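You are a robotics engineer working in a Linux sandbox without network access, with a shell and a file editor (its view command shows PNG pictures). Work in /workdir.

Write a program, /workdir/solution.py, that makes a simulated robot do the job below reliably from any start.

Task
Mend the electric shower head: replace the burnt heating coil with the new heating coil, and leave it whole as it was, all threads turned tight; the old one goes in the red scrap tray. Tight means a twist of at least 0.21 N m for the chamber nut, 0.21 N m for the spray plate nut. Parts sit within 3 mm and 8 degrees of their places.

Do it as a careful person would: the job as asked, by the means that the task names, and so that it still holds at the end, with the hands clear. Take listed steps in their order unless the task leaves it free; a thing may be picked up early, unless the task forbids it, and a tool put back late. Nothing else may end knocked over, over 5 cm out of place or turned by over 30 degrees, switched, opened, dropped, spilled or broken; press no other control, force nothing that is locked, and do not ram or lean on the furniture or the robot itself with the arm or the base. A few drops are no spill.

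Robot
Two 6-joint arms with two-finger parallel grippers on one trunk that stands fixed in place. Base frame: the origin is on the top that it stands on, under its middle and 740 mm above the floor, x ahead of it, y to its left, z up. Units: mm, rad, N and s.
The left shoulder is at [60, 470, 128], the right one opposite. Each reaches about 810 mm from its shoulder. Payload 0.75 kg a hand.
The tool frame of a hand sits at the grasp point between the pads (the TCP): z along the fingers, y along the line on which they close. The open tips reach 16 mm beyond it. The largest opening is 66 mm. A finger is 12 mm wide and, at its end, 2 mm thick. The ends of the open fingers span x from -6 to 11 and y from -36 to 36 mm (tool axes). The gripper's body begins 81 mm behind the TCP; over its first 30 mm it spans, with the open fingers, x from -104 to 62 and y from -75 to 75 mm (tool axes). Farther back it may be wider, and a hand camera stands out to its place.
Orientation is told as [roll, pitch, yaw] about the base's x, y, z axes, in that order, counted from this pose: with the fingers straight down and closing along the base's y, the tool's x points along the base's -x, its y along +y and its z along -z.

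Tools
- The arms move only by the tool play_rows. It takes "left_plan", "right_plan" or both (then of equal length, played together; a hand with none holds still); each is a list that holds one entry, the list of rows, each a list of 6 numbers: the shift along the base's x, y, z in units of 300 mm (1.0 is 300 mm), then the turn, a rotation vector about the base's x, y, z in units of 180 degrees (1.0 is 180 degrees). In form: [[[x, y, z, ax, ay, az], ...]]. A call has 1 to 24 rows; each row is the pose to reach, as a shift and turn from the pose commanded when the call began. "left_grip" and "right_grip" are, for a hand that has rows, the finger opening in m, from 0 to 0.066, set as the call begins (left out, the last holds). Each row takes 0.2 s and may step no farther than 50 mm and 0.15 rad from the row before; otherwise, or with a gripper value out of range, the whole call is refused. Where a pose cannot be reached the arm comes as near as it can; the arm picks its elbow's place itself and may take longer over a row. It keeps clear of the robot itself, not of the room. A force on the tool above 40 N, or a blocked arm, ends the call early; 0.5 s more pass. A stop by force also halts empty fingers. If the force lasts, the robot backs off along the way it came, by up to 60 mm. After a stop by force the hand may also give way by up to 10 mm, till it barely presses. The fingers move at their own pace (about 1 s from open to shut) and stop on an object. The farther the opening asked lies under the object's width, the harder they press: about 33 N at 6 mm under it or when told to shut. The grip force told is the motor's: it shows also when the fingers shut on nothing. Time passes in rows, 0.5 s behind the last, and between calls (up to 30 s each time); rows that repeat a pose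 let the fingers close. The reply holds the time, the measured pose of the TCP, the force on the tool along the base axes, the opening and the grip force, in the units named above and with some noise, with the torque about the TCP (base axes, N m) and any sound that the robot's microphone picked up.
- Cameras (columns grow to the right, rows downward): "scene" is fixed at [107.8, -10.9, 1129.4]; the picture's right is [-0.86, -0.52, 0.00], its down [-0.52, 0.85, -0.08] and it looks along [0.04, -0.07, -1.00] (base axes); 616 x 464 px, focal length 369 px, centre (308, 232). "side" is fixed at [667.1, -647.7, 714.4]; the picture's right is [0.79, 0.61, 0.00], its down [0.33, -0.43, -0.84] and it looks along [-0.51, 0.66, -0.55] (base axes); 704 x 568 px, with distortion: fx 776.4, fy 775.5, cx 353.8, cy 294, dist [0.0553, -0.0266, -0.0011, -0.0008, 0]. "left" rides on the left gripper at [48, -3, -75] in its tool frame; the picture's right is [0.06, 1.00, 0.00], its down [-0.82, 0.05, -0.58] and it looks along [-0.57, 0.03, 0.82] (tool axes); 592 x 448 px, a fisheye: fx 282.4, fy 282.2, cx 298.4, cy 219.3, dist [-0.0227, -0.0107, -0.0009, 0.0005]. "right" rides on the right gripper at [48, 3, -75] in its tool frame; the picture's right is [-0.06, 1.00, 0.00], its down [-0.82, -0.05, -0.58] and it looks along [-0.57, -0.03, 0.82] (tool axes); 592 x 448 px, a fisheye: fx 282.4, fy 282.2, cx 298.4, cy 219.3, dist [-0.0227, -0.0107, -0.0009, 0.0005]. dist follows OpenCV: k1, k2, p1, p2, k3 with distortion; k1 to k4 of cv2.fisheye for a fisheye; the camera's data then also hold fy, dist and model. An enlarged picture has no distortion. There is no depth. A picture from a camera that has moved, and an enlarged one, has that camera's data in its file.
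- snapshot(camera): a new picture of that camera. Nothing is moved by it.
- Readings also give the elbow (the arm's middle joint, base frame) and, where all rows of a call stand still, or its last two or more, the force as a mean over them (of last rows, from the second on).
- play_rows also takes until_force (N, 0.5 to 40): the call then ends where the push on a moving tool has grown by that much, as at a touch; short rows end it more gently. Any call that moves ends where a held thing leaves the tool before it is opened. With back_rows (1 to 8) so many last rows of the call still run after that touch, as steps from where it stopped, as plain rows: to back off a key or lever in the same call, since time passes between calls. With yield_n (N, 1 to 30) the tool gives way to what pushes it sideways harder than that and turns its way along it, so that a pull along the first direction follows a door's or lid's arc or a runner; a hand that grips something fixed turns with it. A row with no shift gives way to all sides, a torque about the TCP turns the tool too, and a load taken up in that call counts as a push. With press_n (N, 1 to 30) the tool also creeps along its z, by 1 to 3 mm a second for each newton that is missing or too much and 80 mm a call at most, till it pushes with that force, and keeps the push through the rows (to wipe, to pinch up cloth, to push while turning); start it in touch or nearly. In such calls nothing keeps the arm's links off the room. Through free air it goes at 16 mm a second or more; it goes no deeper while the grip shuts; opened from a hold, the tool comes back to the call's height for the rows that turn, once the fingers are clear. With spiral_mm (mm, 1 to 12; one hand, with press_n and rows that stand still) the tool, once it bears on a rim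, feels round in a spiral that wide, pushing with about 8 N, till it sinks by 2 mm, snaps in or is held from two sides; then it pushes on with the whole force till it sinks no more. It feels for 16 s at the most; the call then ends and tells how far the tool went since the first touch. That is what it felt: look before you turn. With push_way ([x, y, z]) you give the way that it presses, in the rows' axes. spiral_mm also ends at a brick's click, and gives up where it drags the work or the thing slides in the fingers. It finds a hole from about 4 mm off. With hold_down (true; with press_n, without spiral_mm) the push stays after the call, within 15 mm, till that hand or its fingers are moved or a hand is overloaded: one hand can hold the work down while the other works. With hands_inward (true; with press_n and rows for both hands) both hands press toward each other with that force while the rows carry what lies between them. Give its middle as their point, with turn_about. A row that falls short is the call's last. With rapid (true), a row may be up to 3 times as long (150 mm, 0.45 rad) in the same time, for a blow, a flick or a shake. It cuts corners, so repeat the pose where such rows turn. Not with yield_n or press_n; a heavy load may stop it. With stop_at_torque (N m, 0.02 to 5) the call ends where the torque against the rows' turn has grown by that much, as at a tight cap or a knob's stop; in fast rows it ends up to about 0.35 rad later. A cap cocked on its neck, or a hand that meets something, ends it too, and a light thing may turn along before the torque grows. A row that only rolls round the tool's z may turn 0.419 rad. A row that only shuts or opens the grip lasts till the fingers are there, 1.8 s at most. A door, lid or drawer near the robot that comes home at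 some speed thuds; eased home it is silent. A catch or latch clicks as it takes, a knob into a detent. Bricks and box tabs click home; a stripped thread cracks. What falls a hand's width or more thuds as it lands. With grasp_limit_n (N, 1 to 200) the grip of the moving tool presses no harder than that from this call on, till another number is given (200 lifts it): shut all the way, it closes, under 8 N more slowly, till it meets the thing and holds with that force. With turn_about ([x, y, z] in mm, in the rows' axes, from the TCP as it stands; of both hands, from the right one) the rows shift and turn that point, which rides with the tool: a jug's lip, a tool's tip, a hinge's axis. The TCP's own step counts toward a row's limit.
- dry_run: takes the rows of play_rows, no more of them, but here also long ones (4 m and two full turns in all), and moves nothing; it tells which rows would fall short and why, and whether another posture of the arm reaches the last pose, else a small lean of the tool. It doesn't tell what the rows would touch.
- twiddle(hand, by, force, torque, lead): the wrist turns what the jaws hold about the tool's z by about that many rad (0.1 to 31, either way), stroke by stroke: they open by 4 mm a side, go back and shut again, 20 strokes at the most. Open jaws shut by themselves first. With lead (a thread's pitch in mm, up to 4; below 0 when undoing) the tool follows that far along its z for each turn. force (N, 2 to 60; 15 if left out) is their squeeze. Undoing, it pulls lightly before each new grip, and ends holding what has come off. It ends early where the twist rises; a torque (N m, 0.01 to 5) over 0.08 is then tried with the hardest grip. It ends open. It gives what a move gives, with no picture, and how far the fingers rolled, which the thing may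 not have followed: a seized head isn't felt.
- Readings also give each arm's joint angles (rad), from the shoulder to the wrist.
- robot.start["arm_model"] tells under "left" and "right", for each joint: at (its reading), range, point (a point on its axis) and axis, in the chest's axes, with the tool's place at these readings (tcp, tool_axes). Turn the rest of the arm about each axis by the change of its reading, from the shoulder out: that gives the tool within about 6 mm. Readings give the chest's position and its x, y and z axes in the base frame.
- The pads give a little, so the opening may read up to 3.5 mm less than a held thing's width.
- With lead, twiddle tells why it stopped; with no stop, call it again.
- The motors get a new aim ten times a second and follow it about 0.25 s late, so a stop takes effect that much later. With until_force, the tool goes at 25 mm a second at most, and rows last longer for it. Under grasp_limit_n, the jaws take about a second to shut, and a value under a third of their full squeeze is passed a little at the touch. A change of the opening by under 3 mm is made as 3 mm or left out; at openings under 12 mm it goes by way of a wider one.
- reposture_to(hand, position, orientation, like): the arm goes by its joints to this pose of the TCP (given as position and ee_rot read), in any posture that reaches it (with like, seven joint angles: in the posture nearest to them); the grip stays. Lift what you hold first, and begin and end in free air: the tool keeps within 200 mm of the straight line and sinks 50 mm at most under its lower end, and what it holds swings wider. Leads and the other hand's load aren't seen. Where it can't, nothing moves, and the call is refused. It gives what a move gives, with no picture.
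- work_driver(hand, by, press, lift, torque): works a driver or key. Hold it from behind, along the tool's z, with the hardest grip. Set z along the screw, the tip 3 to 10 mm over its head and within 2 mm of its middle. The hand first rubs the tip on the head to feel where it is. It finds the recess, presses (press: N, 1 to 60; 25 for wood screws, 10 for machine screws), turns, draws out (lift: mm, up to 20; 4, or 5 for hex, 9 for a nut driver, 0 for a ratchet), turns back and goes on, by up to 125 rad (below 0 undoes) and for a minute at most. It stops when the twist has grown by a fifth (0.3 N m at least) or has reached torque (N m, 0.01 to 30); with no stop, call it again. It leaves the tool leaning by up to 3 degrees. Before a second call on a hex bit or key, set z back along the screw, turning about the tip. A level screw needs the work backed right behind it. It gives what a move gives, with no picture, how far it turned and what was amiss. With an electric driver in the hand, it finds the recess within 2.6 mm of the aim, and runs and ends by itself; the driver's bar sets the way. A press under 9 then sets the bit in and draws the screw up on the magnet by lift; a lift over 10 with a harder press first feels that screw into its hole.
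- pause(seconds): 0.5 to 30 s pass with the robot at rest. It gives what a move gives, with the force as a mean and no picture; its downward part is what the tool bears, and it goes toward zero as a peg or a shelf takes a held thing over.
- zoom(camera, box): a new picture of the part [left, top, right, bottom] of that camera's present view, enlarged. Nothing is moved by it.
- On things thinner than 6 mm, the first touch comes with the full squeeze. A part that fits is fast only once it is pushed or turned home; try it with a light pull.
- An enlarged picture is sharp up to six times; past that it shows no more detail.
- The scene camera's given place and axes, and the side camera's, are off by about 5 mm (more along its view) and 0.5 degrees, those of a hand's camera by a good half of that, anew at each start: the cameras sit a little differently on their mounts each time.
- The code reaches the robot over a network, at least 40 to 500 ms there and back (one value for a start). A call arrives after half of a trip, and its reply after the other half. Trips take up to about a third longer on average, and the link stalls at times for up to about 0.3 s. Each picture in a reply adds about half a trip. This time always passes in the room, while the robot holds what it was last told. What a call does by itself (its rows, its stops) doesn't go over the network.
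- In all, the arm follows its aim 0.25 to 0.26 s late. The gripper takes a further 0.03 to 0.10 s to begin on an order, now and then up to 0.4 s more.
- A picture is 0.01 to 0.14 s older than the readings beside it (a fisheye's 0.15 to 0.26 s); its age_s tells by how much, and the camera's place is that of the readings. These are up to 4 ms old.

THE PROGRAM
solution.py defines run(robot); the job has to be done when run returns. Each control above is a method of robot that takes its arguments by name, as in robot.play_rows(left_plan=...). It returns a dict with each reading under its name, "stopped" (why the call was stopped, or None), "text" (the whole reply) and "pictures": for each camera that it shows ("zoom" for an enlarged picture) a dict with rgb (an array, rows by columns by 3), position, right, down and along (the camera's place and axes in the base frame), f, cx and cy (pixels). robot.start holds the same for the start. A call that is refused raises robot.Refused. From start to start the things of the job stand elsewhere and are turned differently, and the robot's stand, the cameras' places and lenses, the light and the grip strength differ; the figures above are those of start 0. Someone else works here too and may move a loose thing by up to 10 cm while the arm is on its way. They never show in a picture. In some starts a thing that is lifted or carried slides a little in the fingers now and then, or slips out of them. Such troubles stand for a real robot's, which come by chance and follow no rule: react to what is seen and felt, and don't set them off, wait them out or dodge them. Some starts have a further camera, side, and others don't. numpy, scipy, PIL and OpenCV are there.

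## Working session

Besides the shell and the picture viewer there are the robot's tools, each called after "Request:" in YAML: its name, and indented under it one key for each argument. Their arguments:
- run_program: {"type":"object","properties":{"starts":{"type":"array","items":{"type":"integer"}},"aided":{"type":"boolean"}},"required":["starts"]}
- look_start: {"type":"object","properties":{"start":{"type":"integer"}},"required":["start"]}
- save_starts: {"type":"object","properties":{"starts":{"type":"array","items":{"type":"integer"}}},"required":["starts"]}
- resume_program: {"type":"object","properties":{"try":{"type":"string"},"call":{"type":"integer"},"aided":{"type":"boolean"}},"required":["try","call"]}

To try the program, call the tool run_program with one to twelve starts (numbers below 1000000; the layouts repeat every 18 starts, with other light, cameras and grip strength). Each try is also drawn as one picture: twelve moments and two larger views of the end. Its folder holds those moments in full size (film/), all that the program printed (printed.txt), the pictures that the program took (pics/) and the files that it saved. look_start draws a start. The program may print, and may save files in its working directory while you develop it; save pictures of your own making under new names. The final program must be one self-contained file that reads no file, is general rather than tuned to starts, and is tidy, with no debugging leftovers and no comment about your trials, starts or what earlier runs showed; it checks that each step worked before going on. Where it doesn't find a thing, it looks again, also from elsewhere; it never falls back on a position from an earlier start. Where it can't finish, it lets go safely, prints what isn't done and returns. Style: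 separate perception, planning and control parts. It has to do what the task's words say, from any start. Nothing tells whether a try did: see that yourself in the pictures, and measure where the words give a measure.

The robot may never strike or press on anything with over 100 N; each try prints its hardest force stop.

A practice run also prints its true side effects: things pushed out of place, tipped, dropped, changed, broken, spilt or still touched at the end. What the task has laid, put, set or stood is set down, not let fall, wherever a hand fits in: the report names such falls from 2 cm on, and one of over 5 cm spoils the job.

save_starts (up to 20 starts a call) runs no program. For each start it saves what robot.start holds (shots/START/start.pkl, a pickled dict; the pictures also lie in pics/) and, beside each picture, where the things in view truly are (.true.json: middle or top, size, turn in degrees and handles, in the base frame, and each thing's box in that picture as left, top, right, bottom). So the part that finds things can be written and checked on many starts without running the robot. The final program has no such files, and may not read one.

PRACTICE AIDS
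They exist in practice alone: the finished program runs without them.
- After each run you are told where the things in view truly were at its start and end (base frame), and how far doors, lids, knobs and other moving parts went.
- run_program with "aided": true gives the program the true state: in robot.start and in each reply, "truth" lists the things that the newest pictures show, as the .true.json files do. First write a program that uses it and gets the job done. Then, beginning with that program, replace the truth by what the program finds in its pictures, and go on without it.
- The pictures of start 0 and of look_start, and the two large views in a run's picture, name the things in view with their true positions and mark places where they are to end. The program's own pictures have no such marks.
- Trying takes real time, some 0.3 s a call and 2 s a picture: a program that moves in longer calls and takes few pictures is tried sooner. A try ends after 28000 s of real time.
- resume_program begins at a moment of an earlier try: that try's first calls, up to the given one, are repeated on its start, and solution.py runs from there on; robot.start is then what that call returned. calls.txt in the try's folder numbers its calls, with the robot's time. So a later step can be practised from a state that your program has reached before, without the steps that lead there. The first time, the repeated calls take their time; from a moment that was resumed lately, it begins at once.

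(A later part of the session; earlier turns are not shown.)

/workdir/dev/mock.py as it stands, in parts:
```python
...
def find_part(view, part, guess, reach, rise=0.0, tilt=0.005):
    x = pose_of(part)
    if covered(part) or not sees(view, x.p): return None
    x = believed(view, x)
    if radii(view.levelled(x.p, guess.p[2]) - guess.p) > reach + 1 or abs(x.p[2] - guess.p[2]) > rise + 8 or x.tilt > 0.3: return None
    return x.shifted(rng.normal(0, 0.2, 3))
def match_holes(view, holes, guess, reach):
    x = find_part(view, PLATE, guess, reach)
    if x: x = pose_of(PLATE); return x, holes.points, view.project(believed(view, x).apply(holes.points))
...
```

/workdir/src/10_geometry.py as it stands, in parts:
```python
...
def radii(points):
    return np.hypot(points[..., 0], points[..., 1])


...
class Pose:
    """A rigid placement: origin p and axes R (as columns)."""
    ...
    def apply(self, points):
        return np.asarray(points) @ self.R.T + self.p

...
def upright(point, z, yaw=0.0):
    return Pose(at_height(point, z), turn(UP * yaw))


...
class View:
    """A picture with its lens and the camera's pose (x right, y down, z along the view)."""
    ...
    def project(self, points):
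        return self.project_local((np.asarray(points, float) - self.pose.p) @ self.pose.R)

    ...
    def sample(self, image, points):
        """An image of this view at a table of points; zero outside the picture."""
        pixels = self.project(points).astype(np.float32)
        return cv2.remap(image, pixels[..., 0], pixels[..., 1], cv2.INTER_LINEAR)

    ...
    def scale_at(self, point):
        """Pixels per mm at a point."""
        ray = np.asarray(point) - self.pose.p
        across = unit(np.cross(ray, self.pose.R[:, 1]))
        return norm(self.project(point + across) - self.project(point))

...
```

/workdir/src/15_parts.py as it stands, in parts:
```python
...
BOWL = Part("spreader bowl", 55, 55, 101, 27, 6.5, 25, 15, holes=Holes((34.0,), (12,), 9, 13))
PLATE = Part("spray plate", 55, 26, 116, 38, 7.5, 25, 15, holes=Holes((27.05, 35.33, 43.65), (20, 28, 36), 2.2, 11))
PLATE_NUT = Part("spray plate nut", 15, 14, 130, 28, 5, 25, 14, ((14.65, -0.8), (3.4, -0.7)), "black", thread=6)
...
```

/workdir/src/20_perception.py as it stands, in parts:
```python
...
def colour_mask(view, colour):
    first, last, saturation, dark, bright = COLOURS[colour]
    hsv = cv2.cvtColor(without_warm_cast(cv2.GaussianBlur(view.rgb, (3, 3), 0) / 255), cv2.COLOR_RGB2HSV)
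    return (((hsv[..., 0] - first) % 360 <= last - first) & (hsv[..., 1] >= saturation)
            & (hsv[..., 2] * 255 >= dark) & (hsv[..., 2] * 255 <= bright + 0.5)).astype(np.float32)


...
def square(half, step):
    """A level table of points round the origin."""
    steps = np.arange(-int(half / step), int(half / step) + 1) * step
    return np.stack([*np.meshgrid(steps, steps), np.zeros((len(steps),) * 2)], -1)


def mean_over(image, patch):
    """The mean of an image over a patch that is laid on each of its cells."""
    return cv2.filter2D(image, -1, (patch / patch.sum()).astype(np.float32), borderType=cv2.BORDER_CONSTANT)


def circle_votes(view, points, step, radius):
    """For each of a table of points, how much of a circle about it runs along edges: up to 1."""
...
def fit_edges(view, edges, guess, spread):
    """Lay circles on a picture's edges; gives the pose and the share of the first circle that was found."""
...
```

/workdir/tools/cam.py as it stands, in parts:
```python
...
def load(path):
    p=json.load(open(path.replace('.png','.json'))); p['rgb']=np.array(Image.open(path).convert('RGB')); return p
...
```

```bash
cd /workdir; cat src/70_repair*
```

```text
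# =============================================================================
# Control: the repair
# =============================================================================

STROKE = 2.85  # the wrist rolls this far each way at a nut
NUT_CLEAR = 44.0  # the opening at which it rolls back
TIGHT = {1: 0.41, 2: 0.29, 8: 0.25}  # N m, as the mean of so many noisy readings; the task asks for 0.21
PECKS = (np.zeros(3), *circle(1.9, 0, 6), *circle(3.4, 0, 6) @ turn(UP * np.pi / 6))
ATTEMPTS = 7


class Repair:
    """One arm, the holder, steadies the head by its pipe and changes the coils; the worker handles the covers."""

    def __init__(self, robot):
        self.arms = self.worker, self.holder = Arm(robot, "left"), Arm(robot, "right")
        self.worker.other, self.holder.other = self.holder, self.worker
        self.seen = Lookout(robot, self.arms)
        self.porter = None  # the arm that is nearest to where the head belongs
        self.home = self.site = None
        self.fast = {PLATE_NUT, CHAMBER_NUT, OLD_COIL}  # the parts that are known not to lift off as they are

    def steps(self):
        """Each step first looks how things stand, so that it can be begun again."""
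        steps = [("find the shower head and the scrap tray", self.find_things),
                 ("bring the head to where both hands reach it", self.set_up),
                 ("stand the new coil ready", self.stand_new_coil)]
        steps += [(f"take off the {part.name}", partial(self.remove, part)) for part in COVERS]
        steps += [("put the burnt coil in the scrap tray", self.scrap_old_coil),
                  ("fit the new coil", self.fit_new_coil)]
        for part in reversed(COVERS):
            steps.append((f"put the {part.name} back", partial(self.refit, part)))
            if part.thread:
                steps.append((f"tighten the {part.name}", partial(self.screw_down, part)))
        return [*steps, ("put the head back in its place", self.finish)]

    def carry_out(self, steps):
        for index, (task, step) in enumerate(steps):
            if not any(self.attempt(task, step) for _ in range(ATTEMPTS)):
                print("Not done:", "; ".join(task for task, _ in steps[index:]))
                return
        print("The shower head is mended.")

    def attempt(self, task, step):
        try:
            step()
            return True
        except Trouble as trouble:
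            print(f"While trying to {task}: {trouble}")
            self.clear_hands()
            if isinstance(trouble, Missing):
                self.attempt(f"fetch the {trouble.part.name}", partial(self.fetch, trouble.part))
        return False

    def clear_hands(self):
        for arm in sorted(self.arms, key=lambda arm: arm.pitch):
            with suppress(Trouble):
                self.unload(arm)
            with suppress(Trouble):
                arm.let_go()
                arm.retire(0)

    # --- carrying parts

    def hand_for(self, part):
        """The worker, with the head held for it; or the holder, set free, if a part has got to its side."""
        if part in self.seen.places and self.seen.nearest_arm(self.seen.places[part].p) is self.holder:
            self.clear_hands()
            return self.holder
        self.hold_pipe()
        return self.worker

    def pick_up(self, arm, part, place):
        """Grip a part by its top, on the stud or on the table."""
        level = upright(place.p, place.p[2])
        if part in self.seen.places:
            grips = plan_grips_beside(arm, part, level, self.seen.head)
        else:
            grips = plan_grips(arm, part, level)
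        way = next((way for way in map(way_to, grips) if arm.can_reach(*way)), None)
        require(way, f"the {arm.side} hand can't get at the {part.name}")
        arm.take(part, place, way)

    def fetch(self, part):
        """Find a part that has strayed, and park it anew."""
        arm = self.seen.search_table(part)
        self.pick_up(arm, part, self.seen.places[part])
        self.draw_off(arm)
        self.set_down(arm, self.spot_for(arm, part))
        arm.retire(0)

    def unload(self, arm):
        """Set down whatever a hand still carries, or note where it was lost."""
        part = arm.load
        if part and arm.holds(part.width):
            with suppress(Trouble):
                self.set_down(arm, self.spot_for(arm, part))
        if arm.load:
            self.seen.note_lost(part, arm.pose.p)
            if arm.holds(part.width):
                arm.lower(part.height + part.hold)

    def spot_for(self, arm, part, near=None, tipping=False):
        """Where to park a part, out of the holder's way; or where the hand has the room to tip it up."""
        near = (self.site.p + arm.shoulder) / 2 if near is None else near
        obstacles = self.seen.obstacles(part) + ([] if tipping else holder_lane(self.site))
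        wants = (arm, part.radius, near, self.seen.head.p, obstacles, 190 if tipping else 80)
        if not tipping:
            with suppress(Trouble):
                return self.seen.bench.free_spot(*wants)
        for _ in self.seen.hand_views(arm):
            pass
        return self.seen.bench.free_spot(*wants)

    def set_down(self, arm, spot):
        part = arm.load
        goal = arm.over(spot, spot[2] + part.height + part.hold - 1.5)
        arm.travel(goal.shifted(18 * UP), passing_height(part))
        arm.check_load()
        arm.move(goal, pace=4, rest=True, touching=True)
        self.seen.places[part] = upright(spot, spot[2] + part.height)
        arm.let_go()

    def comes_free(self, arm):
        """Lift the held part a little. If the head comes along, set it down again and let go."""
        start, landmark = arm.pose, PLATE if arm.load is PLATE_NUT else BODY
        arm.move(start.shifted(18 * UP), pace=4, rest=True, touching=True)
        arm.check_load()
        found = find_part(arm.look(), landmark, upright(self.seen.head.p, landmark.top), 10)
        if found and found.p[2] < landmark.top + 5 and arm.pose.p[2] > start.p[2] + 8:
            return True
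        self.fast.add(arm.load)
        arm.move(start, pace=4, rest=True, touching=True)
        arm.let_go()
        return False

    def draw_off(self, arm):
        """Draw the held part up and off the stud."""
        arm.rise(passing_height(arm.load), pace=8)
        arm.check_load()

    def thread_on(self, arm):
        """Feel the held part onto the stud, slide it down to its seat or its thread, and let go."""
        part, stud = arm.load, self.seen.head.p
        arm.travel(arm.over(stud, passing_height(part)), passing_height(part))
        arm.check_load()
        require(arm.sight_load(), f"the {part.name} isn't to be seen in the hand")
        axes = turn_onto((arm.pose * arm.grasp).axis, UP) @ arm.pose.R if part.holes else arm.over(stud, 0).R

        def mouth():
            return arm.grasp.apply(-part.mouth * UP)

        def mouth_at(point, z):
            return Pose(at_height(point, z) - axes @ mouth(), axes)

        def depth_under(level):
            return level - arm.pose.apply(mouth())[2]

        def enters(point, level):
            arm.move(mouth_at(point, level + 9), pace=6, rest=True)
            arm.settle(mouth_at(point, level + 3.5), across=0.5, height=1.5, tries=3, point=mouth())
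            arm.nudge(mouth_at(point, level - 7), mouth(), touching=True)
            if 1.2 < depth_under(level) < 4.6:
                arm.bear_down(9)
                if level == STUD_TIP:  # the arm and the grip give under a push, which mustn't pass for depth here
                    arm.bear_down(0)
                    arm.sight_load()
            return depth_under(level) >= 3.8

        seat = part.top - part.mouth + part.thread
        for level in (STUD_TIP, STUD_STEP):
            if seat < level:
                require(any(enters(stud + offset, level) for offset in PECKS), f"the {part.name} won't go on the stud")
        if not part.thread:
            arm.move(mouth_at(stud, seat - 2), pace=5, rest=True, touching=True)
            require(depth_under(seat) > -12, f"the {part.name} sticks on the stud")
        self.seen.places.pop(part, None)
        arm.let_go()

    # --- the head as a whole

    def carry_head(self, arm, goal):
        """Lift the head by its top nut, or else by its stud, and set it down at the goal."""
        if PLATE_NUT in self.seen.places:
            self.seen.sight_stud(arm)
            tops = [part.top for part in COVERS if part not in self.seen.places]
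            top, width = at_height(self.seen.head.p, max([104.5, *tops]) + 17.5), STUD_WIDTH
        else:
            nut = self.seen.sight_on_stud(arm, PLATE_NUT)
            require(nut and nut.p[2] < PLATE_NUT.top + 3, "the head has no handle to carry it by")
            top, width = at_height(nut.p, PLATE_NUT.top + PLATE_NUT.hold), PLATE_NUT.width
        way = plan_carry(arm, upright(top, 0, self.seen.head.yaw), goal, top[2])
        arm.move(Pose(at_height(top, SIGHT_HEIGHT), way[0].R), rest=True)
        arm.reach(way[0])
        arm.clasp(width)
        try:
            arm.move(way[0].shifted(11 * UP), pace=4, rest=True)
            arm.move(*(pose.shifted(11 * UP) for pose in way[1:]), pace=9, rest=True)
            arm.settle(way[-1].shifted(11 * UP), across=1.5, height=3, tries=2)
        finally:
            self.seen.head = upright(arm.pose.p, 0, self.seen.head.yaw + arm.pose.yaw - way[0].yaw)
            if arm.holds(width):
                arm.move(arm.plumb(at_height(arm.pose.p, top[2] - 1)), pace=3, rest=True, touching=True)
            arm.let_go()

    def bring_head(self, arm, goal, slack):
        """See to it that the head stands within some mm of a goal, and its pipe's end too."""
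        arm.make_room()
        for carried in range(4):
            self.seen.sight_head(arm)
            head = self.seen.head
            if max(radii(head.p - goal.p), 130 * abs(wrap(head.yaw - goal.yaw))) < slack * (1 + carried / 2):
                return
            require(carried < 3, "the head won't stand where it should")
            self.carry_head(arm, goal)

    def hold_pipe(self):
        arm = self.holder
        if not (arm.pitch > 0.9 and arm.holds(2 * PIPE_RADIUS)):
            self.bring_head(arm, self.site, 20)
            arm.reach_from_side(pipe_grip(arm, self.seen.head))
            arm.clasp(2 * PIPE_RADIUS)

    # --- nuts

    def centre_on(self, nut, place, roll):
        """Roll to where the strokes begin, and go down round a nut; gives the TCP's place for the work."""
        arm = self.worker
        arm.roll(roll, hold=2)
        from_behind = arm.sight(nut, place, 5, 4) or place
        target = at_height((place.p + from_behind.p) / 2, nut.top + nut.hold)
        arm.reach(arm.plumb(target), across=0.6)
        return target

    def wind_back(self, target, roll):
        arm = self.worker
        require(arm.roll(roll, grip=NUT_CLEAR, wait=3, hold=1), "the open fingers catch on something")
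        arm.settle(arm.plumb(target), across=1.2, height=2, tries=2)

    def unscrew(self, nut, place, strokes):
        """Undo a nut by so many strokes, and take hold of it."""
        arm = self.worker
        target = self.centre_on(nut, place, -STROKE)
        arm.clasp(nut.width)
        self.fast.remove(nut)
        arm.roll(0.5 - STROKE, step=0.05)
        for next_roll in [-STROKE] * (strokes - 1) + [0]:
            require(arm.roll(STROKE, grip=0, wait=4), f"the {nut.name} can't be turned: {arm.stopped}")
            require(arm.holds(nut.width), f"the fingers have slid off the {nut.name}")
            self.wind_back(target, next_roll)
        arm.take(nut, upright(target, nut.top + nut.thread), [arm.plumb(target + nut.thread * UP)])

    def turns_tight(self, nut, target):
        """Turn a nut on by small steps; tells whether the twist has reached its mark."""
        arm = self.worker
        arm.grip(NUT_CLEAR)
        arm.restate_aim()
        self.wind_back(target, 1.5)

        def twist_after_step():
            arm.roll(arm.aim[5] - 0.05, hold=1)
            return -arm.twist

        friction = np.median([twist_after_step() for _ in range(4)])
        arm.clasp(nut.width)
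        twists, tight = [], False
        while not tight and len(twists) < 30:
            twists.append(twist_after_step() - friction)
            tight = any(np.sum(twists[-count:]) / count > mark for count, mark in TIGHT.items())
        arm.roll(arm.q[5])
        if tight:
            print(f"The {nut.name} is tight: {twists[-1]:.2f} N m.")
        return tight

    def screw_down(self, nut):
        arm = self.worker
        if nut in self.seen.places:
            self.refit(nut)
        self.hold_pipe()
        place = self.put_on(arm, nut)
        target = self.centre_on(nut, place, STROKE)
        for stroke in range(12):
            arm.clasp(nut.width)
            if stroke < 2:
                arm.bear_down(5)
            far_from_seat = place.p[2] - nut.top - stroke * STROKE / np.pi > 3
            if not arm.roll(-STROKE, step=0.4 if far_from_seat else 0.24, stop_at_torque=0.1):
                if self.turns_tight(nut, target):
                    break
            self.wind_back(target, STROKE)
        else:
            raise Trouble(f"the {nut.name} doesn't come tight")
        arm.let_go()
        place = self.seen.sight_on_stud(arm, nut)
        require(place and place.p[2] < nut.top + 3, f"the {nut.name} isn't down on its seat")

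    # --- coils

    def stand_new_coil(self):
        """See to it that the new coil stands upright, clear of where the holder works."""
        for _ in range(6):
            arm = self.seen.examine_new_coil()
            coil = self.seen.places[NEW_COIL]
            if coil.tilt < 0.1 and all(radii(coil.p - point) > size + 25 for point, size in holder_lane(self.site)):
                return arm
            spot = self.spot_for(arm, NEW_COIL, coil.apply([0, 0, -20]), tipping=coil.tilt > 0.8)
            self.seen.hover(arm, coil.p, 120)
            for grip, put in plan_coil_moves(arm, coil, spot):
                if arm.can_reach(*way_to(grip, 55)) and arm.can_reach(*way_to(put, 60)):
                    self.move_new_coil(arm, coil, grip, put)
                    break
            else:
                raise Trouble("the hand can't get at the new coil")
        raise Trouble("the new coil won't stand")

    def move_new_coil(self, arm, coil, grip, put):
        arm.move(way_to(grip, 55)[0], pace=15, rest=True)
        arm.take(NEW_COIL, coil, [grip])
        arm.rise(grip.p[2] + 45, pace=8)
        arm.move(*plan_arc(arm.shoulder, arm.pose, put.shifted(50 * UP)), pace=12)
        arm.move(put.shifted(14 * UP), pace=10, rest=True)
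        arm.check_load()
        arm.move(put.shifted(-UP), pace=4, rest=True, touching=True)
        self.seen.places[NEW_COIL] = put * arm.grasp
        arm.let_go()
        arm.move(way_to(put, 60)[0], arm.plumb(at_height(put.p, 130)), pace=10)

    def pull_old_coil(self):
        """The worker holds the head down by its stud while the holder pulls the coil off its contacts."""
        worker, holder = self.worker, self.holder
        self.hold_pipe()
        self.seen.sight_stud(worker)
        worker.reach_from_side(stud_grip(worker, self.seen.head))
        worker.clasp(STUD_WIDTH)
        holder.let_go()
        facing = holder.facing(self.seen.head.p)
        holder.retire(facing)
        holder.travel(holder.over(self.seen.head.p - 45 * heading(facing), 117, pitch=np.radians(30)), 137)
        on_stud = upright(self.seen.head.p, OLD_COIL.top)
        coil = holder.sight(OLD_COIL, on_stud, 10) or on_stud
        holder.reach(holder.over(coil.p, OLD_COIL.top - 3, pitch=np.radians(30)), across=1, height=1.5)
        holder.clasp(OLD_COIL.width)
        worker_start, holder_start, height, holder.heard = worker.q, holder.q, holder.pose.p[2], ""
        for force in (6, *range(9, 26, 2)):
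            if not (worker.bear_down(force + 1, worker_start) and holder.bear_down(-force, holder_start)):
                break
            if "pop" in holder.heard or holder.pose.p[2] > height + 3:
                self.fast.remove(OLD_COIL)
                break
        holder.bear_down(0, holder_start)
        worker.bear_down(0, worker_start)
        for arm in (holder, worker):
            arm.let_go()
            arm.retire(arm.facing(self.seen.head.p))
        require(OLD_COIL not in self.fast, "the burnt coil won't come loose")

    def scrap_old_coil(self):
        arm = self.holder
        if OLD_COIL in self.fast:
            self.pull_old_coil()
        arm.make_room()
        coil = self.seen.locate(arm, OLD_COIL)
        if self.seen.in_tray(OLD_COIL):
            return
        self.pick_up(arm, OLD_COIL, coil)
        require(OLD_COIL in self.seen.places or self.comes_free(arm), "the burnt coil is still fast")
        self.draw_off(arm)
        self.seen.seek_tray(self.seen.views_round(arm, self.seen.tray.p))
        self.set_down(arm, at_height(self.seen.tray.p, TRAY_FLOOR))
        self.seen.locate(arm, OLD_COIL)
        require(self.seen.in_tray(OLD_COIL), "the burnt coil isn't in the tray")

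    def fit_new_coil(self):
        arm = self.holder
        arm.make_room()
        if NEW_COIL in self.seen.places or not self.seen.sight_on_stud(arm, NEW_COIL):
            arm = self.stand_new_coil()
        arm.heard = ""
        coil = self.put_on(arm, NEW_COIL)
        touch = max(coil.p[2] - 1, NEW_COIL.top + 1) + 15
        arm.move(arm.over(coil.p, touch + 12), pace=10, rest=True)
        arm.grip(19)
        arm.reach(arm.over(coil.p, touch + 3), across=1, height=1.5)
        start = arm.q
        for force in (8, 12, 15, 18, 20, 22, 24):
            if not arm.bear_down(force, start) or "snap" in arm.heard:
                break
        arm.bear_down(0, start)
        arm.let_go()
        if "snap" not in arm.heard:
            self.pick_up(arm, NEW_COIL, self.put_on(arm, NEW_COIL))
            require(not self.comes_free(arm), "the new coil hasn't snapped home")

    # --- the steps

    def find_things(self):
        self.seen.seek_tray(self.seen.wide_views())
        self.holder = self.seen.nearest_arm(self.seen.tray.p)
        self.worker = self.holder.other
        self.porter = self.seen.seek_head()
        self.seen.sight_head(self.porter)
        self.home, self.site = self.seen.head, work_site(self.seen.head, self.holder)

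    def set_up(self):
        self.bring_head(self.porter, self.site, 15)
        self.porter.retire(0)
        require(self.seen.calibrate(self.porter.other, doubt=3), "the pictures of the spray plate don't agree")

    def remove(self, part):
        arm = self.hand_for(part)
        place = self.seen.locate(arm, part)
        if part in self.seen.places:
            return
        if part.thread and part in self.fast:
            self.unscrew(part, place, int(np.ceil((part.thread + 0.6) * np.pi / STROKE)))
        else:
            self.pick_up(arm, part, place)
        require(part.holes or self.comes_free(arm), f"the {part.name} doesn't come off")
        self.draw_off(arm)
        self.set_down(arm, self.spot_for(arm, part))
        self.seen.locate(arm, part)
        require(part in self.seen.places, f"the {part.name} is still on the stud")

    def put_on(self, arm, part):
        """See to it that a part sits on the stud, at its seat or on its thread; gives its pose."""
        for _ in range(3):
            if part in self.seen.places:
                self.seen.sight_stud(arm)
            place = self.seen.locate(arm, part)
            if part not in self.seen.places and place.p[2] < part.top + part.thread + 3.5:
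                return place
            self.pick_up(arm, part, place)
            arm.rise(arm.pose.p[2] + 20, pace=6)
            if arm.pitch < 0.1:
                self.thread_on(arm)
            else:
                self.set_down(arm, self.spot_for(arm, part))
        raise Trouble(f"the {part.name} won't go down to its seat")

    def refit(self, part):
        self.put_on(self.hand_for(part), part)

    def finish(self):
        self.worker.retire(0)
        self.holder.let_go()
        self.holder.retire(0)
        self.bring_head(self.porter, self.home, 10)
        self.porter.retire(0)


def run(robot):
    repair = Repair(robot)
    repair.carry_out(repair.steps())
```

```bash
cd /workdir; ls runs/040_start46/pics | head -300 | tr '\n' ' '; echo; cat runs/040_start46/printed.txt | tail -40; cat tools/ps.py; cat tools/lib.py 2>/dev/null; ls tools dev exp
```

```text
309_scene.json 309_scene.png 310_zoom.json 310_zoom.png 311_zoom.json 311_zoom.png 312_zoom.json 312_zoom.png 315_zoom.json 315_zoom.png 316_left.json 316_left.png 319_zoom.json 319_zoom.png 333_zoom.json 333_zoom.png 334_zoom.json 334_zoom.png 335_zoom.json 335_zoom.png 336_zoom.json 336_zoom.png 337_zoom.json 337_zoom.png 338_zoom.json 338_zoom.png 339_zoom.json 339_zoom.png 343_zoom.json 343_zoom.png 345_zoom.json 345_zoom.png 347_zoom.json 347_zoom.png 351_zoom.json 351_zoom.png 352_zoom.json 352_zoom.png 353_zoom.json 353_zoom.png 354_zoom.json 354_zoom.png 355_zoom.json 355_zoom.png 356_zoom.json 356_zoom.png 357_zoom.json 357_zoom.png 359_zoom.json 359_zoom.png 360_zoom.json 360_zoom.png 361_zoom.json 361_zoom.png 362_zoom.json 362_zoom.png 363_zoom.json 363_zoom.png 364_zoom.json 364_zoom.png 365_zoom.json 365_zoom.png 368_zoom.json 368_zoom.png 369_zoom.json 369_zoom.png 370_zoom.json 370_zoom.png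 371_zoom.json 371_zoom.png 372_zoom.json 372_zoom.png 373_zoom.json 373_zoom.png 374_zoom.json 374_zoom.png 376_zoom.json 376_zoom.png 377_zoom.json 377_zoom.png 378_zoom.json 378_zoom.png 379_zoom.json 379_zoom.png 380_zoom.json 380_zoom.png 381_zoom.json 381_zoom.png 382_zoom.json 382_zoom.png 385_zoom.json 385_zoom.png 387_zoom.json 387_zoom.png 389_zoom.json 389_zoom.png 392_zoom.json 392_zoom.png 393_zoom.json 393_zoom.png 394_zoom.json 394_zoom.png 395_zoom.json 395_zoom.png 396_zoom.json 396_zoom.png 397_zoom.json 397_zoom.png 398_zoom.json 398_zoom.png 404_zoom.json 404_zoom.png 405_right.json 405_right.png 416_zoom.json 416_zoom.png 421_zoom.json 421_zoom.png 423_zoom.json 423_zoom.png 425_zoom.json 425_zoom.png 428_zoom.json 428_zoom.png 429_zoom.json 429_zoom.png 430_zoom.json 430_zoom.png 431_zoom.json 431_zoom.png 432_zoom.json 432_zoom.png 433_zoom.json 433_zoom.png 434_zoom.json 434_zoom.png 437_zoom.json 437_zoom.png 439_zoom.json 439_zoom.png 441_zoom.json 441_zoom.png 450_zoom.json 450_zoom.png 451_zoom.json 451_zoom.png 452_zoom.json 452_zoom.png 453_zoom.json 453_zoom.png 454_zoom.json 454_zoom.png 455_zoom.json 455_zoom.png 456_zoom.json 456_zoom.png 459_zoom.json 459_zoom.png 461_zoom.json 461_zoom.png 463_zoom.json 463_zoom.png 468_zoom.json 468_zoom.png 469_zoom.json 469_zoom.png 470_zoom.json 470_zoom.png 471_zoom.json 471_zoom.png 472_zoom.json 472_zoom.png 473_zoom.json 473_zoom.png 474_zoom.json 474_zoom.png 476_zoom.json 476_zoom.png 477_zoom.json 477_zoom.png 478_zoom.json 478_zoom.png 479_zoom.json 479_zoom.png 480_zoom.json 480_zoom.png 481_zoom.json 481_zoom.png 482_zoom.json 482_zoom.png 484_zoom.json 484_zoom.png 485_zoom.json 485_zoom.png 486_zoom.json 486_zoom.png 487_zoom.json 487_zoom.png 488_zoom.json 488_zoom.png 489_zoom.json 489_zoom.png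 490_zoom.json 490_zoom.png 492_zoom.json 492_zoom.png 493_zoom.json 493_zoom.png 494_zoom.json 494_zoom.png 495_zoom.json 495_zoom.png 496_zoom.json 496_zoom.png 497_zoom.json 497_zoom.png 498_zoom.json 498_zoom.png 501_zoom.json 501_zoom.png 503_zoom.json 503_zoom.png 505_zoom.json 505_zoom.png 508_zoom.json 508_zoom.png 509_zoom.json 509_zoom.png 510_zoom.json 510_zoom.png 512_zoom.json 512_zoom.png 513_zoom.json 513_zoom.png 514_zoom.json 514_zoom.png 515_zoom.json 515_zoom.png 
While trying to fetch: it is nowhere to be seen
While trying to refit: the spray plate nut isn't to be seen
While trying to fetch the spray plate nut: it is nowhere to be seen
The shower head is mended.
# ps.py RUN first last [cols width]: sheet of a run's pictures by file number
import sys
exec(open('/workdir/tools/data.py').read())
run,a,b=sys.argv[1],int(sys.argv[2]),int(sys.argv[3]); cols=int(sys.argv[4]) if len(sys.argv)>4 else 6; w=int(sys.argv[5]) if len(sys.argv)>5 else 260
fs=[f for f in sorted(glob.glob(f'/workdir/runs/{run}/pics/*.png'),key=lambda f:int(os.path.basename(f).split('_')[0])) if a<=int(os.path.basename(f).split('_')[0])<=b]
P=[load(f) for f in fs]
sheet([p['rgb'] for p in P],'/workdir/v/a.png',cols,w,[os.path.basename(f).split('_')[0]+' %.0f %.0f %.0f'%tuple(p['position']) for f,p in zip(fs,P)])
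import glob, json, pickle, numpy as np
from PIL import Image
np.set_printoptions(suppress=True, precision=2, linewidth=200)
for _f in sorted(glob.glob('/workdir/src/*.py')): exec(compile(open(_f).read(), _f, 'exec'))
def load(path):
    p=json.load(open(path.replace('.png','.json'))); p['rgb']=np.array(Image.open(path).convert('RGB')); return p
def told(r,side):
    roll,pitch,yaw=r[side+'_ee_rot']
    return Pose(r[side+'_position'],turn([0,0,yaw])@turn([0,pitch,0])@turn([roll,0,0])@FINGERS_DOWN)
dev:
dev.py
mock.py

exp:
base.py
common.py
dev.py
e1.py
e10.py
e11.py
e12.py
e13.py
e14.py
e2.py
e20.py
e3.py
e30.py
e31.py
e32.py
e33.py
e4.py
e5.py
e6.py
e7.py
e8.py
e9.py
flow.py

tools:
aimat.py
calls.py
cam.py
data.py
ed.py
kin.py
lib.py
mk.sh
mont.py
plate.py
prof.py
ps.py
shots.py
t_bench.py
t_cand.py
t_coil.py
t_events.py
t_parts.py
t_reg.py
t_sat.py
t_share.py
t_stop.py
t_tight.py
t_wide.py
tr.sh
```

```bash
cd /workdir; cat tools/data.py; python3 tools/ps.py 040_start46 309 339 4 400; cat runs/040_start46/pics/333_zoom.json
```

```text
exec(open('/workdir/tools/lib.py').read())
import os
def views(run, tag=None):
    """calibrated views of a run"""
    V=pickle.load(open(f'/workdir/runs/{run}/views.pkl','rb'))
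    files=[f for f in sorted(glob.glob(f'/workdir/runs/{run}/pics/*.png'),key=lambda f:int(os.path.basename(f).split('_')[0])) if not os.path.basename(f).startswith('000_') and 'scene' not in f and 'side' not in f]
    files=files[-len(V):] if len(files)==len(V)+1 else files
    assert len(files)==len(V),(run,len(files),len(V))
    out=[]
    for f,(n,d) in zip(files,sorted(V.items())):
        if tag and not any(d['tag'].startswith(t) for t in ([tag] if isinstance(tag,str) else tag)): continue
        v=View(load(f)); v.pose=Pose(*d['pose']); v.tool=Pose(*d['tool']); v.opening=d['opening']; v.truth=d['truth']; v.tag=d['tag']; v.n=n; v.file=f; v.side=d['side']; v.zoom=d['zoom']; v.run=run
        out.append(v)
    return out
RUNS=[os.path.basename(os.path.dirname(f)) for f in sorted(glob.glob('/workdir/runs/*/views.pkl'))]
def sheet(ims,out,cols=4,w=400,labels=None):
    rows=(len(ims)+cols-1)//cols; hs=[int(i.shape[0]*w/i.shape[1]) for i in ims]; h=min(max(hs),w)
    M=np.zeros((rows*h,cols*w,3),np.uint8)
    for j,im in enumerate(ims):
        s=min(w/im.shape[1],h/im.shape[0]); im=cv2.resize(im if im.ndim==3 else np.dstack([im]*3),None,fx=s,fy=s,interpolation=cv2.INTER_AREA)[:h,:w].copy()
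        if labels: cv2.putText(im,labels[j],(4,14),0,0.45,(255,0,255),1,cv2.LINE_AA)
        M[(j//cols)*h:(j//cols)*h+im.shape[0],(j%cols)*w:(j%cols)*w+im.shape[1]]=im
    Image.fromarray(M).save(out)
{"position": [-125.3, 98.2, 1085.8], "right": [-0.0702, -0.9975, 0.0], "down": [-0.9552, 0.0673, -0.2883], "along": [0.2876, -0.0203, -0.9575], "f": 1574.7, "cx": 221.0, "cy": 174.3, "age_s": 0.08}
```

View /workdir/v/a.png

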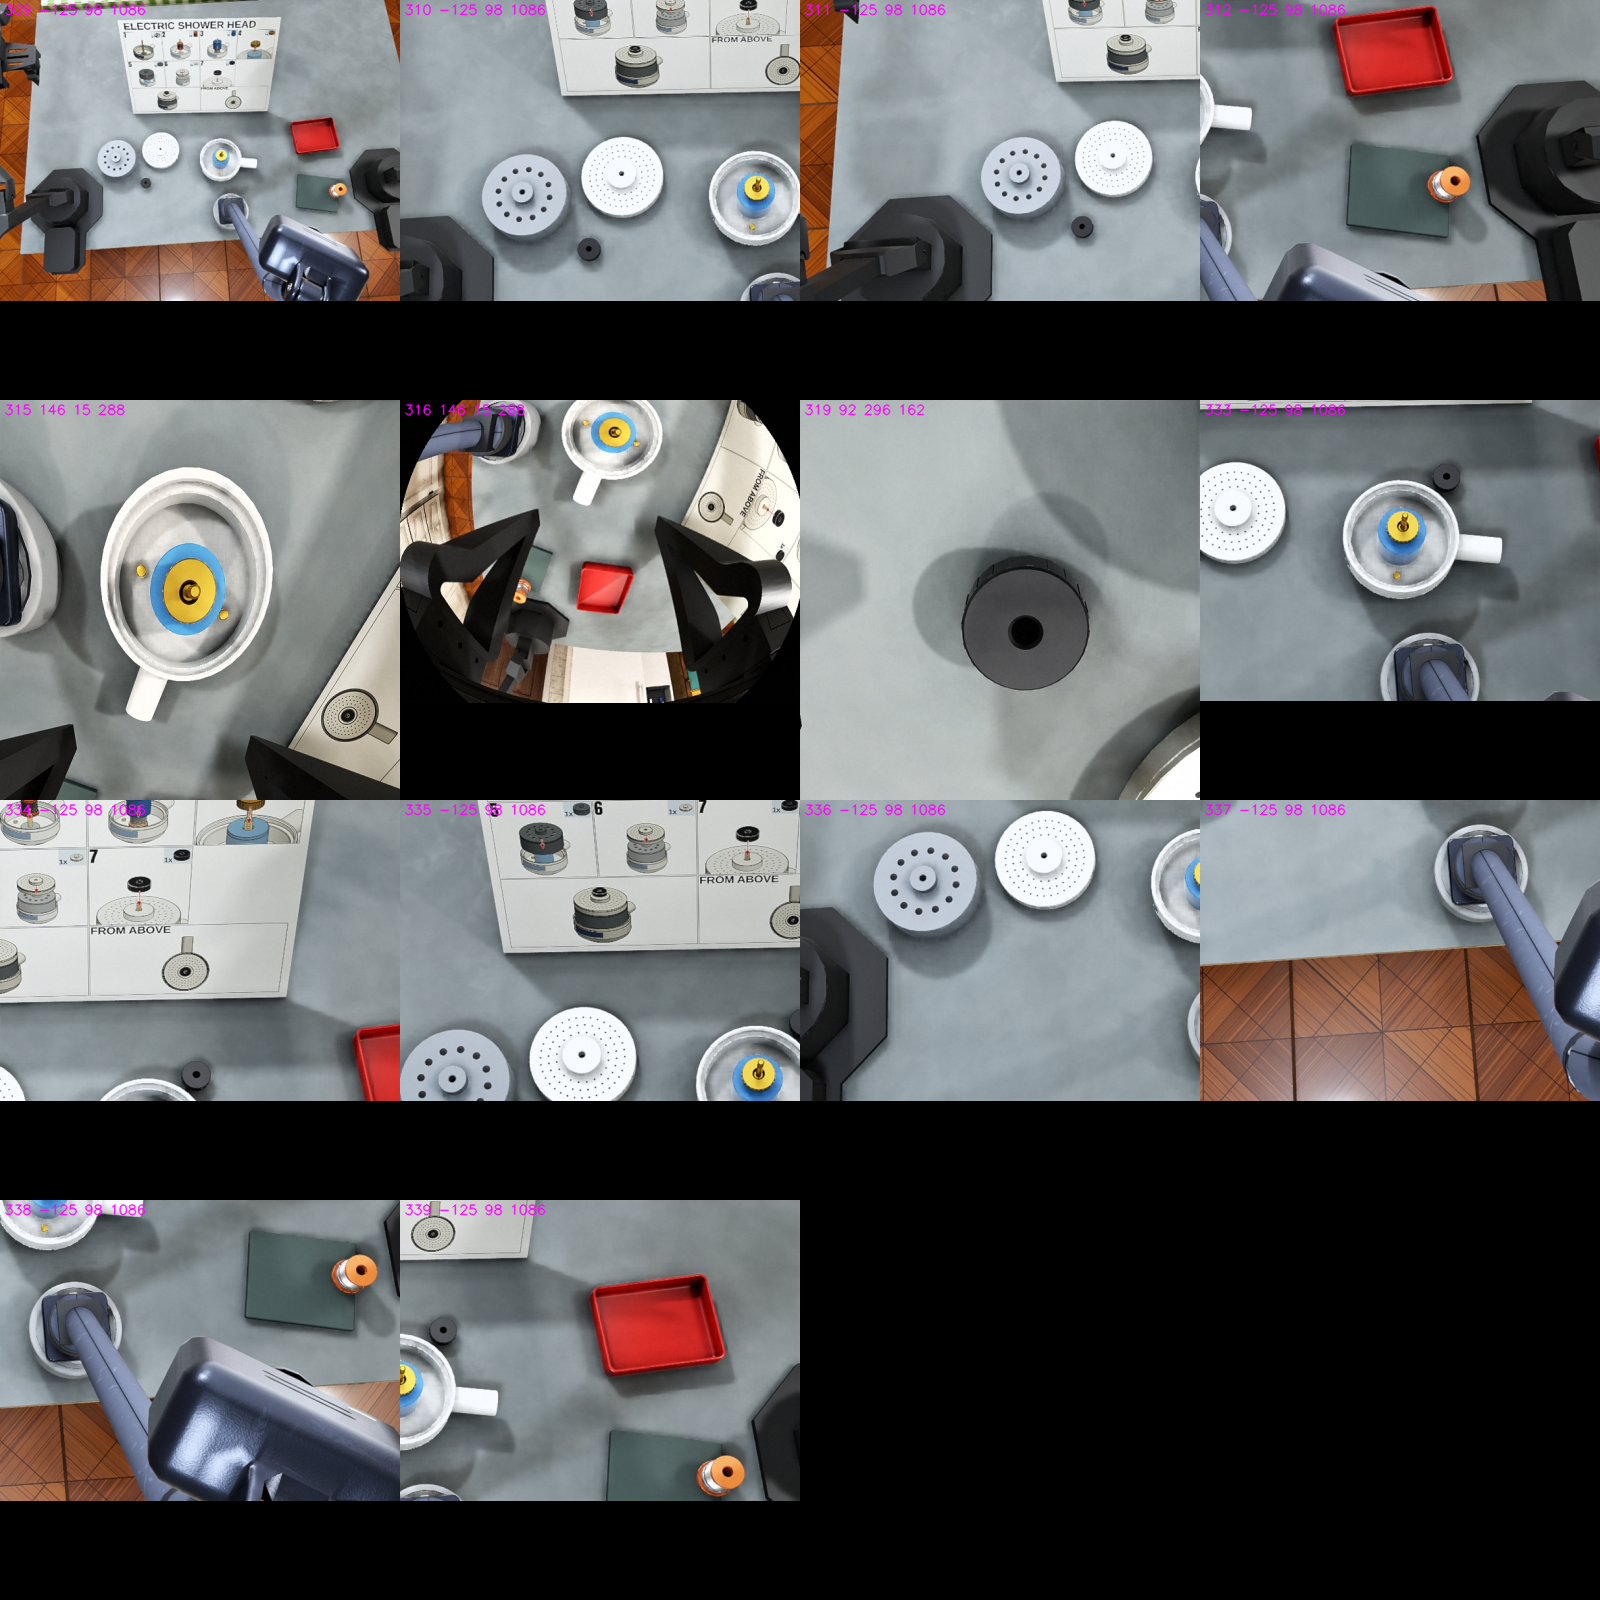

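```bash
cd /workdir; cat > /tmp/d1.py <<'E'
exec(open('/workdir/tools/data.py').read())
def V(n): return View(load(f'/workdir/runs/040_start46/pics/{n}_zoom.png'))
def dbg(view, part, guess, reach):
    radius = part.edges[0][0]
    step = max(0.035 * radius, 0.7 / view.scale_at(guess.p))
    grid, face = square(reach + radius + 4 * step, step), radii(square(radius, step))
    paint = colour_mask(view, part.colour)
    points = guess.apply(grid)
    likeness = mean_over(view.sample(paint, points), (face > 0.5 * radius) & (face < 0.9 * radius))
    votes = circle_votes(view, points, step, radius) * likeness * (radii(grid) <= reach)
    pose=Pose(points.reshape(-1, 3)[votes.argmax()], guess.R)
    p2, share = fit_edges(view, part.edges, pose, np.array([3, 3, 3, .005, .005]))
    print('scale',view.scale_at(guess.p),'step',step,'votes',votes.max(),pose.p,p2.p,share)
for n in (333,334,339):
    v=V(n); print(n,v.size)
    dbg(v,PLATE_NUT,upright([225,-41],14),55)
    print(find_part(v,PLATE_NUT,upright([225,-41],14),55))
v=V(310)
for part,xy in ((PLATE,(200,170)),(BOWL,(170,300))):
    g=upright(xy,part.height)
    print(part.name,v.project(g.p),v.scale_at(g.p))
    r=match_holes(v,part.holes,g,55)
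    print(r and r[0].p)
E
python3 /tmp/d1.py; cat /tmp/set46.py; grep -v "^ *$" runs/040_start46/trace.txt | head -60
```

```text
333 [616 464]
scale 1.4007056110220184 step 0.51275 votes 0.6411777186300627 [231.15 -42.03  14.  ] [228.79 -40.63  21.57] 0.9041095890410958
None
334 [616 464]
scale 1.4770252537639454 step 0.51275 votes 0.6898065275369392 [231.67 -41.51  14.  ] [229.93 -40.88  17.67] 0.7397260273972602
<__main__.Pose object at 0x7f5a4bc22270>
339 [616 464]
scale 1.379980113634066 step 0.51275 votes 0.6336081656990113 [231.67 -41.51  14.  ] [229.41 -40.79  19.27] 0.726027397260274
<__main__.Pose object at 0x7f5a4bc22db0>
spray plate [368.97 272.62] 1.1369226373602301
[202.64 193.58  42.37]
spreader bowl [215.27 306.7 ] 1.1994809395786767
[177.92 320.65  70.11]
FIRST, LAST = 0, 0
import builtins as _bi
def EXTRA(rep):
    global any, PECKS
    s=rep.seen; w=rep.worker
    w.let_go(); w.rise(170); rep.clear_hands(); s.scene_view()
    for k in range(3):
        for part in (PLATE, BOWL, NEW_COIL, PLATE_NUT)[k:k+1]:
            say('SCAN', part.name, _s(s._scan_from_above(part, s.places[part].p + [40, 30, 0])))
    s.sight_head(w)
    old=s.locate(w, PLATE_NUT); rep.pick_up(w, PLATE_NUT, old); rep.draw_off(w)
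    goal=w.over(s.head.p+[68,-54,0], 18)
    w.travel(goal.shifted(18*UP), 152); w.move(goal,pace=4,rest=True,touching=True); w.let_go(); w.rise(150); w.move(w.over(s.head.p+[30,60,0],190)); w.retire(0)
    say('STRAYED', _t(PLATE_NUT))
    rep.attempt('fetch', partial(rep.fetch, PLATE_NUT))
    PECKS=[np.array([x,y,0.]) for x,y in ((1.0,0),(0,1.3),(-1.6,0),(0,-1.9),(2.2,0),(0,2.5),(-2.9,0),(0,0))]
    def any(it):
        if getattr(it,'gi_code',None) is None or 'enters' not in it.gi_code.co_names+it.gi_code.co_freevars: return _bi.any(it)
        res=[]
        for r in it:
            a=next(a for a in rep.arms if a.load); a.look_at(a.pose.p, 30); res.append(r)
            say('ENTERS', r, 'depth %.1f' % (128-(a.pose*a.grasp).apply(-14*UP)[2]), _t(PLATE_NUT), _t(BODY))
        return res[-1]
    rep.attempt('refit', partial(rep.refit, PLATE_NUT))
    any=_bi.any
[0 549s] ===== 98 extra
[1 551s] let_go(L) L@<154.9 14.8 90.1 y-33 t0.6> w66
[2 553s] >unload(L)
[2 553s] unload
[2 553s] let_go(L) L@<153.4 17.5 163.5 y-32 t2.3> w66
[4 555s] restate_aim(L) L@<153.2 18.0 191.2 y-31 t2.4> w66
[7 564s] >unload(R)
[7 564s] unload
[8 566s] let_go(R) R@<131.4 -78.8 35.1 y-100 t120.2> w66
[11 573s] restate_aim(R) R@<103.1 -238.6 325.4 y-101 t0.9> w66
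[14 578s] find_part(view spray plate <241.0 222.0 26.0 y0 t0.0> 55.0) {plate 201 192 0-26 y-173 t0}
[14 578s] find_part(view spray plate <331.0 222.0 26.0 y0 t0.0> 55.0) {plate 201 192 0-26 y-173 t0}
[14 578s] find_part(view spray plate <286.0 299.9 26.0 y0 t0.0> 55.0) {plate 201 192 0-26 y-173 t0}
[14 578s] find_part(view spray plate <196.0 299.9 26.0 y0 t0.0> 55.0) {plate 201 192 0-26 y-173 t0}
[14 578s] find_part(view spray plate <151.0 222.0 26.0 y0 t0.0> 55.0) {plate 201 192 0-26 y-173 t0}
[14 578s] find_part(view spray plate <196.0 144.1 26.0 y0 t0.0> 55.0) {plate 201 192 0-26 y-173 t0}
[14 578s] find_part(view spray plate <286.0 144.1 26.0 y0 t0.0> 55.0) {plate 201 192 0-26 y-173 t0}
[14 578s] SCAN spray plate ()
[15 578s] find_part(view spreader bowl <215.0 349.0 55.0 y0 t0.0> 55.0) {bowl 175 319 0-55 y-161 t0}
[15 578s] find_part(view spreader bowl <305.0 349.0 55.0 y0 t0.0> 55.0) {bowl 175 319 0-55 y-161 t0}
[15 578s] find_part(view spreader bowl <260.0 426.9 55.0 y0 t0.0> 55.0) {bowl 175 319 0-55 y-161 t0}
[15 578s] find_part(view spreader bowl <170.0 426.9 55.0 y0 t0.0> 55.0) {bowl 175 319 0-55 y-161 t0}
[15 578s] find_part(view spreader bowl <125.0 349.0 55.0 y0 t0.0> 55.0) {bowl 175 319 0-55 y-161 t0}
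[15 578s] find_part(view spreader bowl <170.0 271.1 55.0 y0 t0.0> 55.0) {bowl 175 319 0-55 y-161 t0}
[15 578s] find_part(view spreader bowl <260.0 271.1 55.0 y0 t0.0> 55.0) {bowl 175 319 0-55 y-161 t0}
[15 578s] SCAN spreader bowl ()
[16 578s] find_part(view new coil <81.0 -284.0 40.0 y0 t0.0> 55.0) {new 41 -314 9-49 y28 t0}
[16 578s] find_part(view new coil <171.0 -284.0 40.0 y0 t0.0> 55.0) {new 41 -314 9-49 y28 t0}
[16 578s] find_part(view new coil <126.0 -206.1 40.0 y0 t0.0> 55.0) {new 41 -314 9-49 y28 t0}
[16 578s] find_part(view new coil <36.0 -206.1 40.0 y0 t0.0> 55.0) {new 41 -314 9-49 y28 t0}
[16 578s] find_part(view new coil <-9.0 -284.0 40.0 y0 t0.0> 55.0) = <38.4 -302.9 41.3 y0 t0.1> {new 41 -314 9-49 y28 t0}
[16 578s] find_part(view new coil <36.0 -361.9 40.0 y0 t0.0> 55.0) {new 41 -314 9-49 y28 t0}
[16 578s] find_part(view new coil <126.0 -361.9 40.0 y0 t0.0> 55.0) {new 41 -314 9-49 y28 t0}
[16 578s] SCAN new coil (<38.4 -302.9 41.3 y0 t0.1>)
[19 590s] find_part(view spray plate <151.0 17.0 116.0 y0 t0.0> 25) {plate 201 192 0-26 y-173 t0}
[19 590s] find_part(view spreader bowl <151.0 17.0 101.0 y0 t0.0> 25) {bowl 175 319 0-55 y-161 t0}
[19 590s] find_part(view body <151.0 17.0 52.0 y0 t0.0> 25) = <152.5 15.5 51.7 y0 t0.1> {body 152 17 0-128 y-99 t0}
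[20 590s] find_pipe((view) [152.5 15.5 0.0]) = -1.75 {body 152 17 0-128 y-99 t0}
[23 596s] find_part(view spray plate nut <103.0 240.0 14.0 y0 t0.0> 18 4) = <107.9 240.1 14.9 y0 t0.2> {nut 103 240 0-14 y155 t0}
[24 596s] can_reach(L <107.9 240.1 51.9 y102 t0.0> <107.9 240.1 19.9 y102 t0.0>) = True
[25 600s] reach(L <107.9 240.1 51.9 y102 t0.0> <107.9 240.1 19.9 y102 t0.0>) miss [0.2 0.4 0.1]
[27 603s] clasp(L 28 25) L@<108.2 241.2 19.5 y101 t0.0> w29 {body 152 17 0-128 y-99 t0}
[32 618s] let_go(L) L@<227.8 -40.4 20.8 y109 t0.7> w66
[35 628s] STRAYED {nut 225 -41 0-14 y162 t0}
[36 628s] find_part(view spray plate nut <152.5 15.5 14.0 y0 t0.0> 55.0) {nut 225 -41 0-14 y162 t0}
[36 628s] find_part(view spray plate nut <242.5 15.5 14.0 y0 t0.0> 55.0) {nut 225 -41 0-14 y162 t0}
[36 628s] find_part(view spray plate nut <197.5 93.5 14.0 y0 t0.0> 55.0) {nut 225 -41 0-14 y162 t0}
[36 628s] find_part(view spray plate nut <107.5 93.5 14.0 y0 t0.0> 55.0) {nut 225 -41 0-14 y162 t0}
[36 628s] find_part(view spray plate nut <62.5 15.5 14.0 y0 t0.0> 55.0) {nut 225 -41 0-14 y162 t0}
[36 628s] find_part(view spray plate nut <107.5 -62.4 14.0 y0 t0.0> 55.0) {nut 225 -41 0-14 y162 t0}
[36 628s] find_part(view spray plate nut <197.5 -62.4 14.0 y0 t0.0> 55.0) {nut 225 -41 0-14 y162 t0}
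[37 628s] find_part(view spray plate nut <377.5 -62.3 14.0 y0 t0.0> 55.0) {nut 225 -41 0-14 y162 t0}
[37 628s] find_part(view spray plate nut <467.5 -62.3 14.0 y0 t0.0> 55.0) {nut 225 -41 0-14 y162 t0}
[37 628s] find_part(view spray plate nut <422.5 15.6 14.0 y0 t0.0> 55.0) {nut 225 -41 0-14 y162 t0}
[37 628s] find_part(view spray plate nut <332.5 15.6 14.0 y0 t0.0> 55.0) {nut 225 -41 0-14 y162 t0}
[37 628s] find_part(view spray plate nut <287.5 -62.3 14.0 y0 t0.0> 55.0) {nut 225 -41 0-14 y162 t0}
[37 628s] find_part(view spray plate nut <332.5 -140.2 14.0 y0 t0.0> 55.0) {nut 225 -41 0-14 y162 t0}
[37 628s] find_part(view spray plate nut <422.5 -140.2 14.0 y0 t0.0> 55.0) {nut 225 -41 0-14 y162 t0}
[38 628s] find_part(view spray plate nut <332.4 171.5 14.0 y0 t0.0> 55.0) = <357.5 182.5 12.6 y-0 t0.0> {nut 225 -41 0-14 y162 t0}
[38 628s] find_part(view spray plate nut <422.4 171.5 14.0 y0 t0.0> 55.0) {nut 225 -41 0-14 y162 t0}
```

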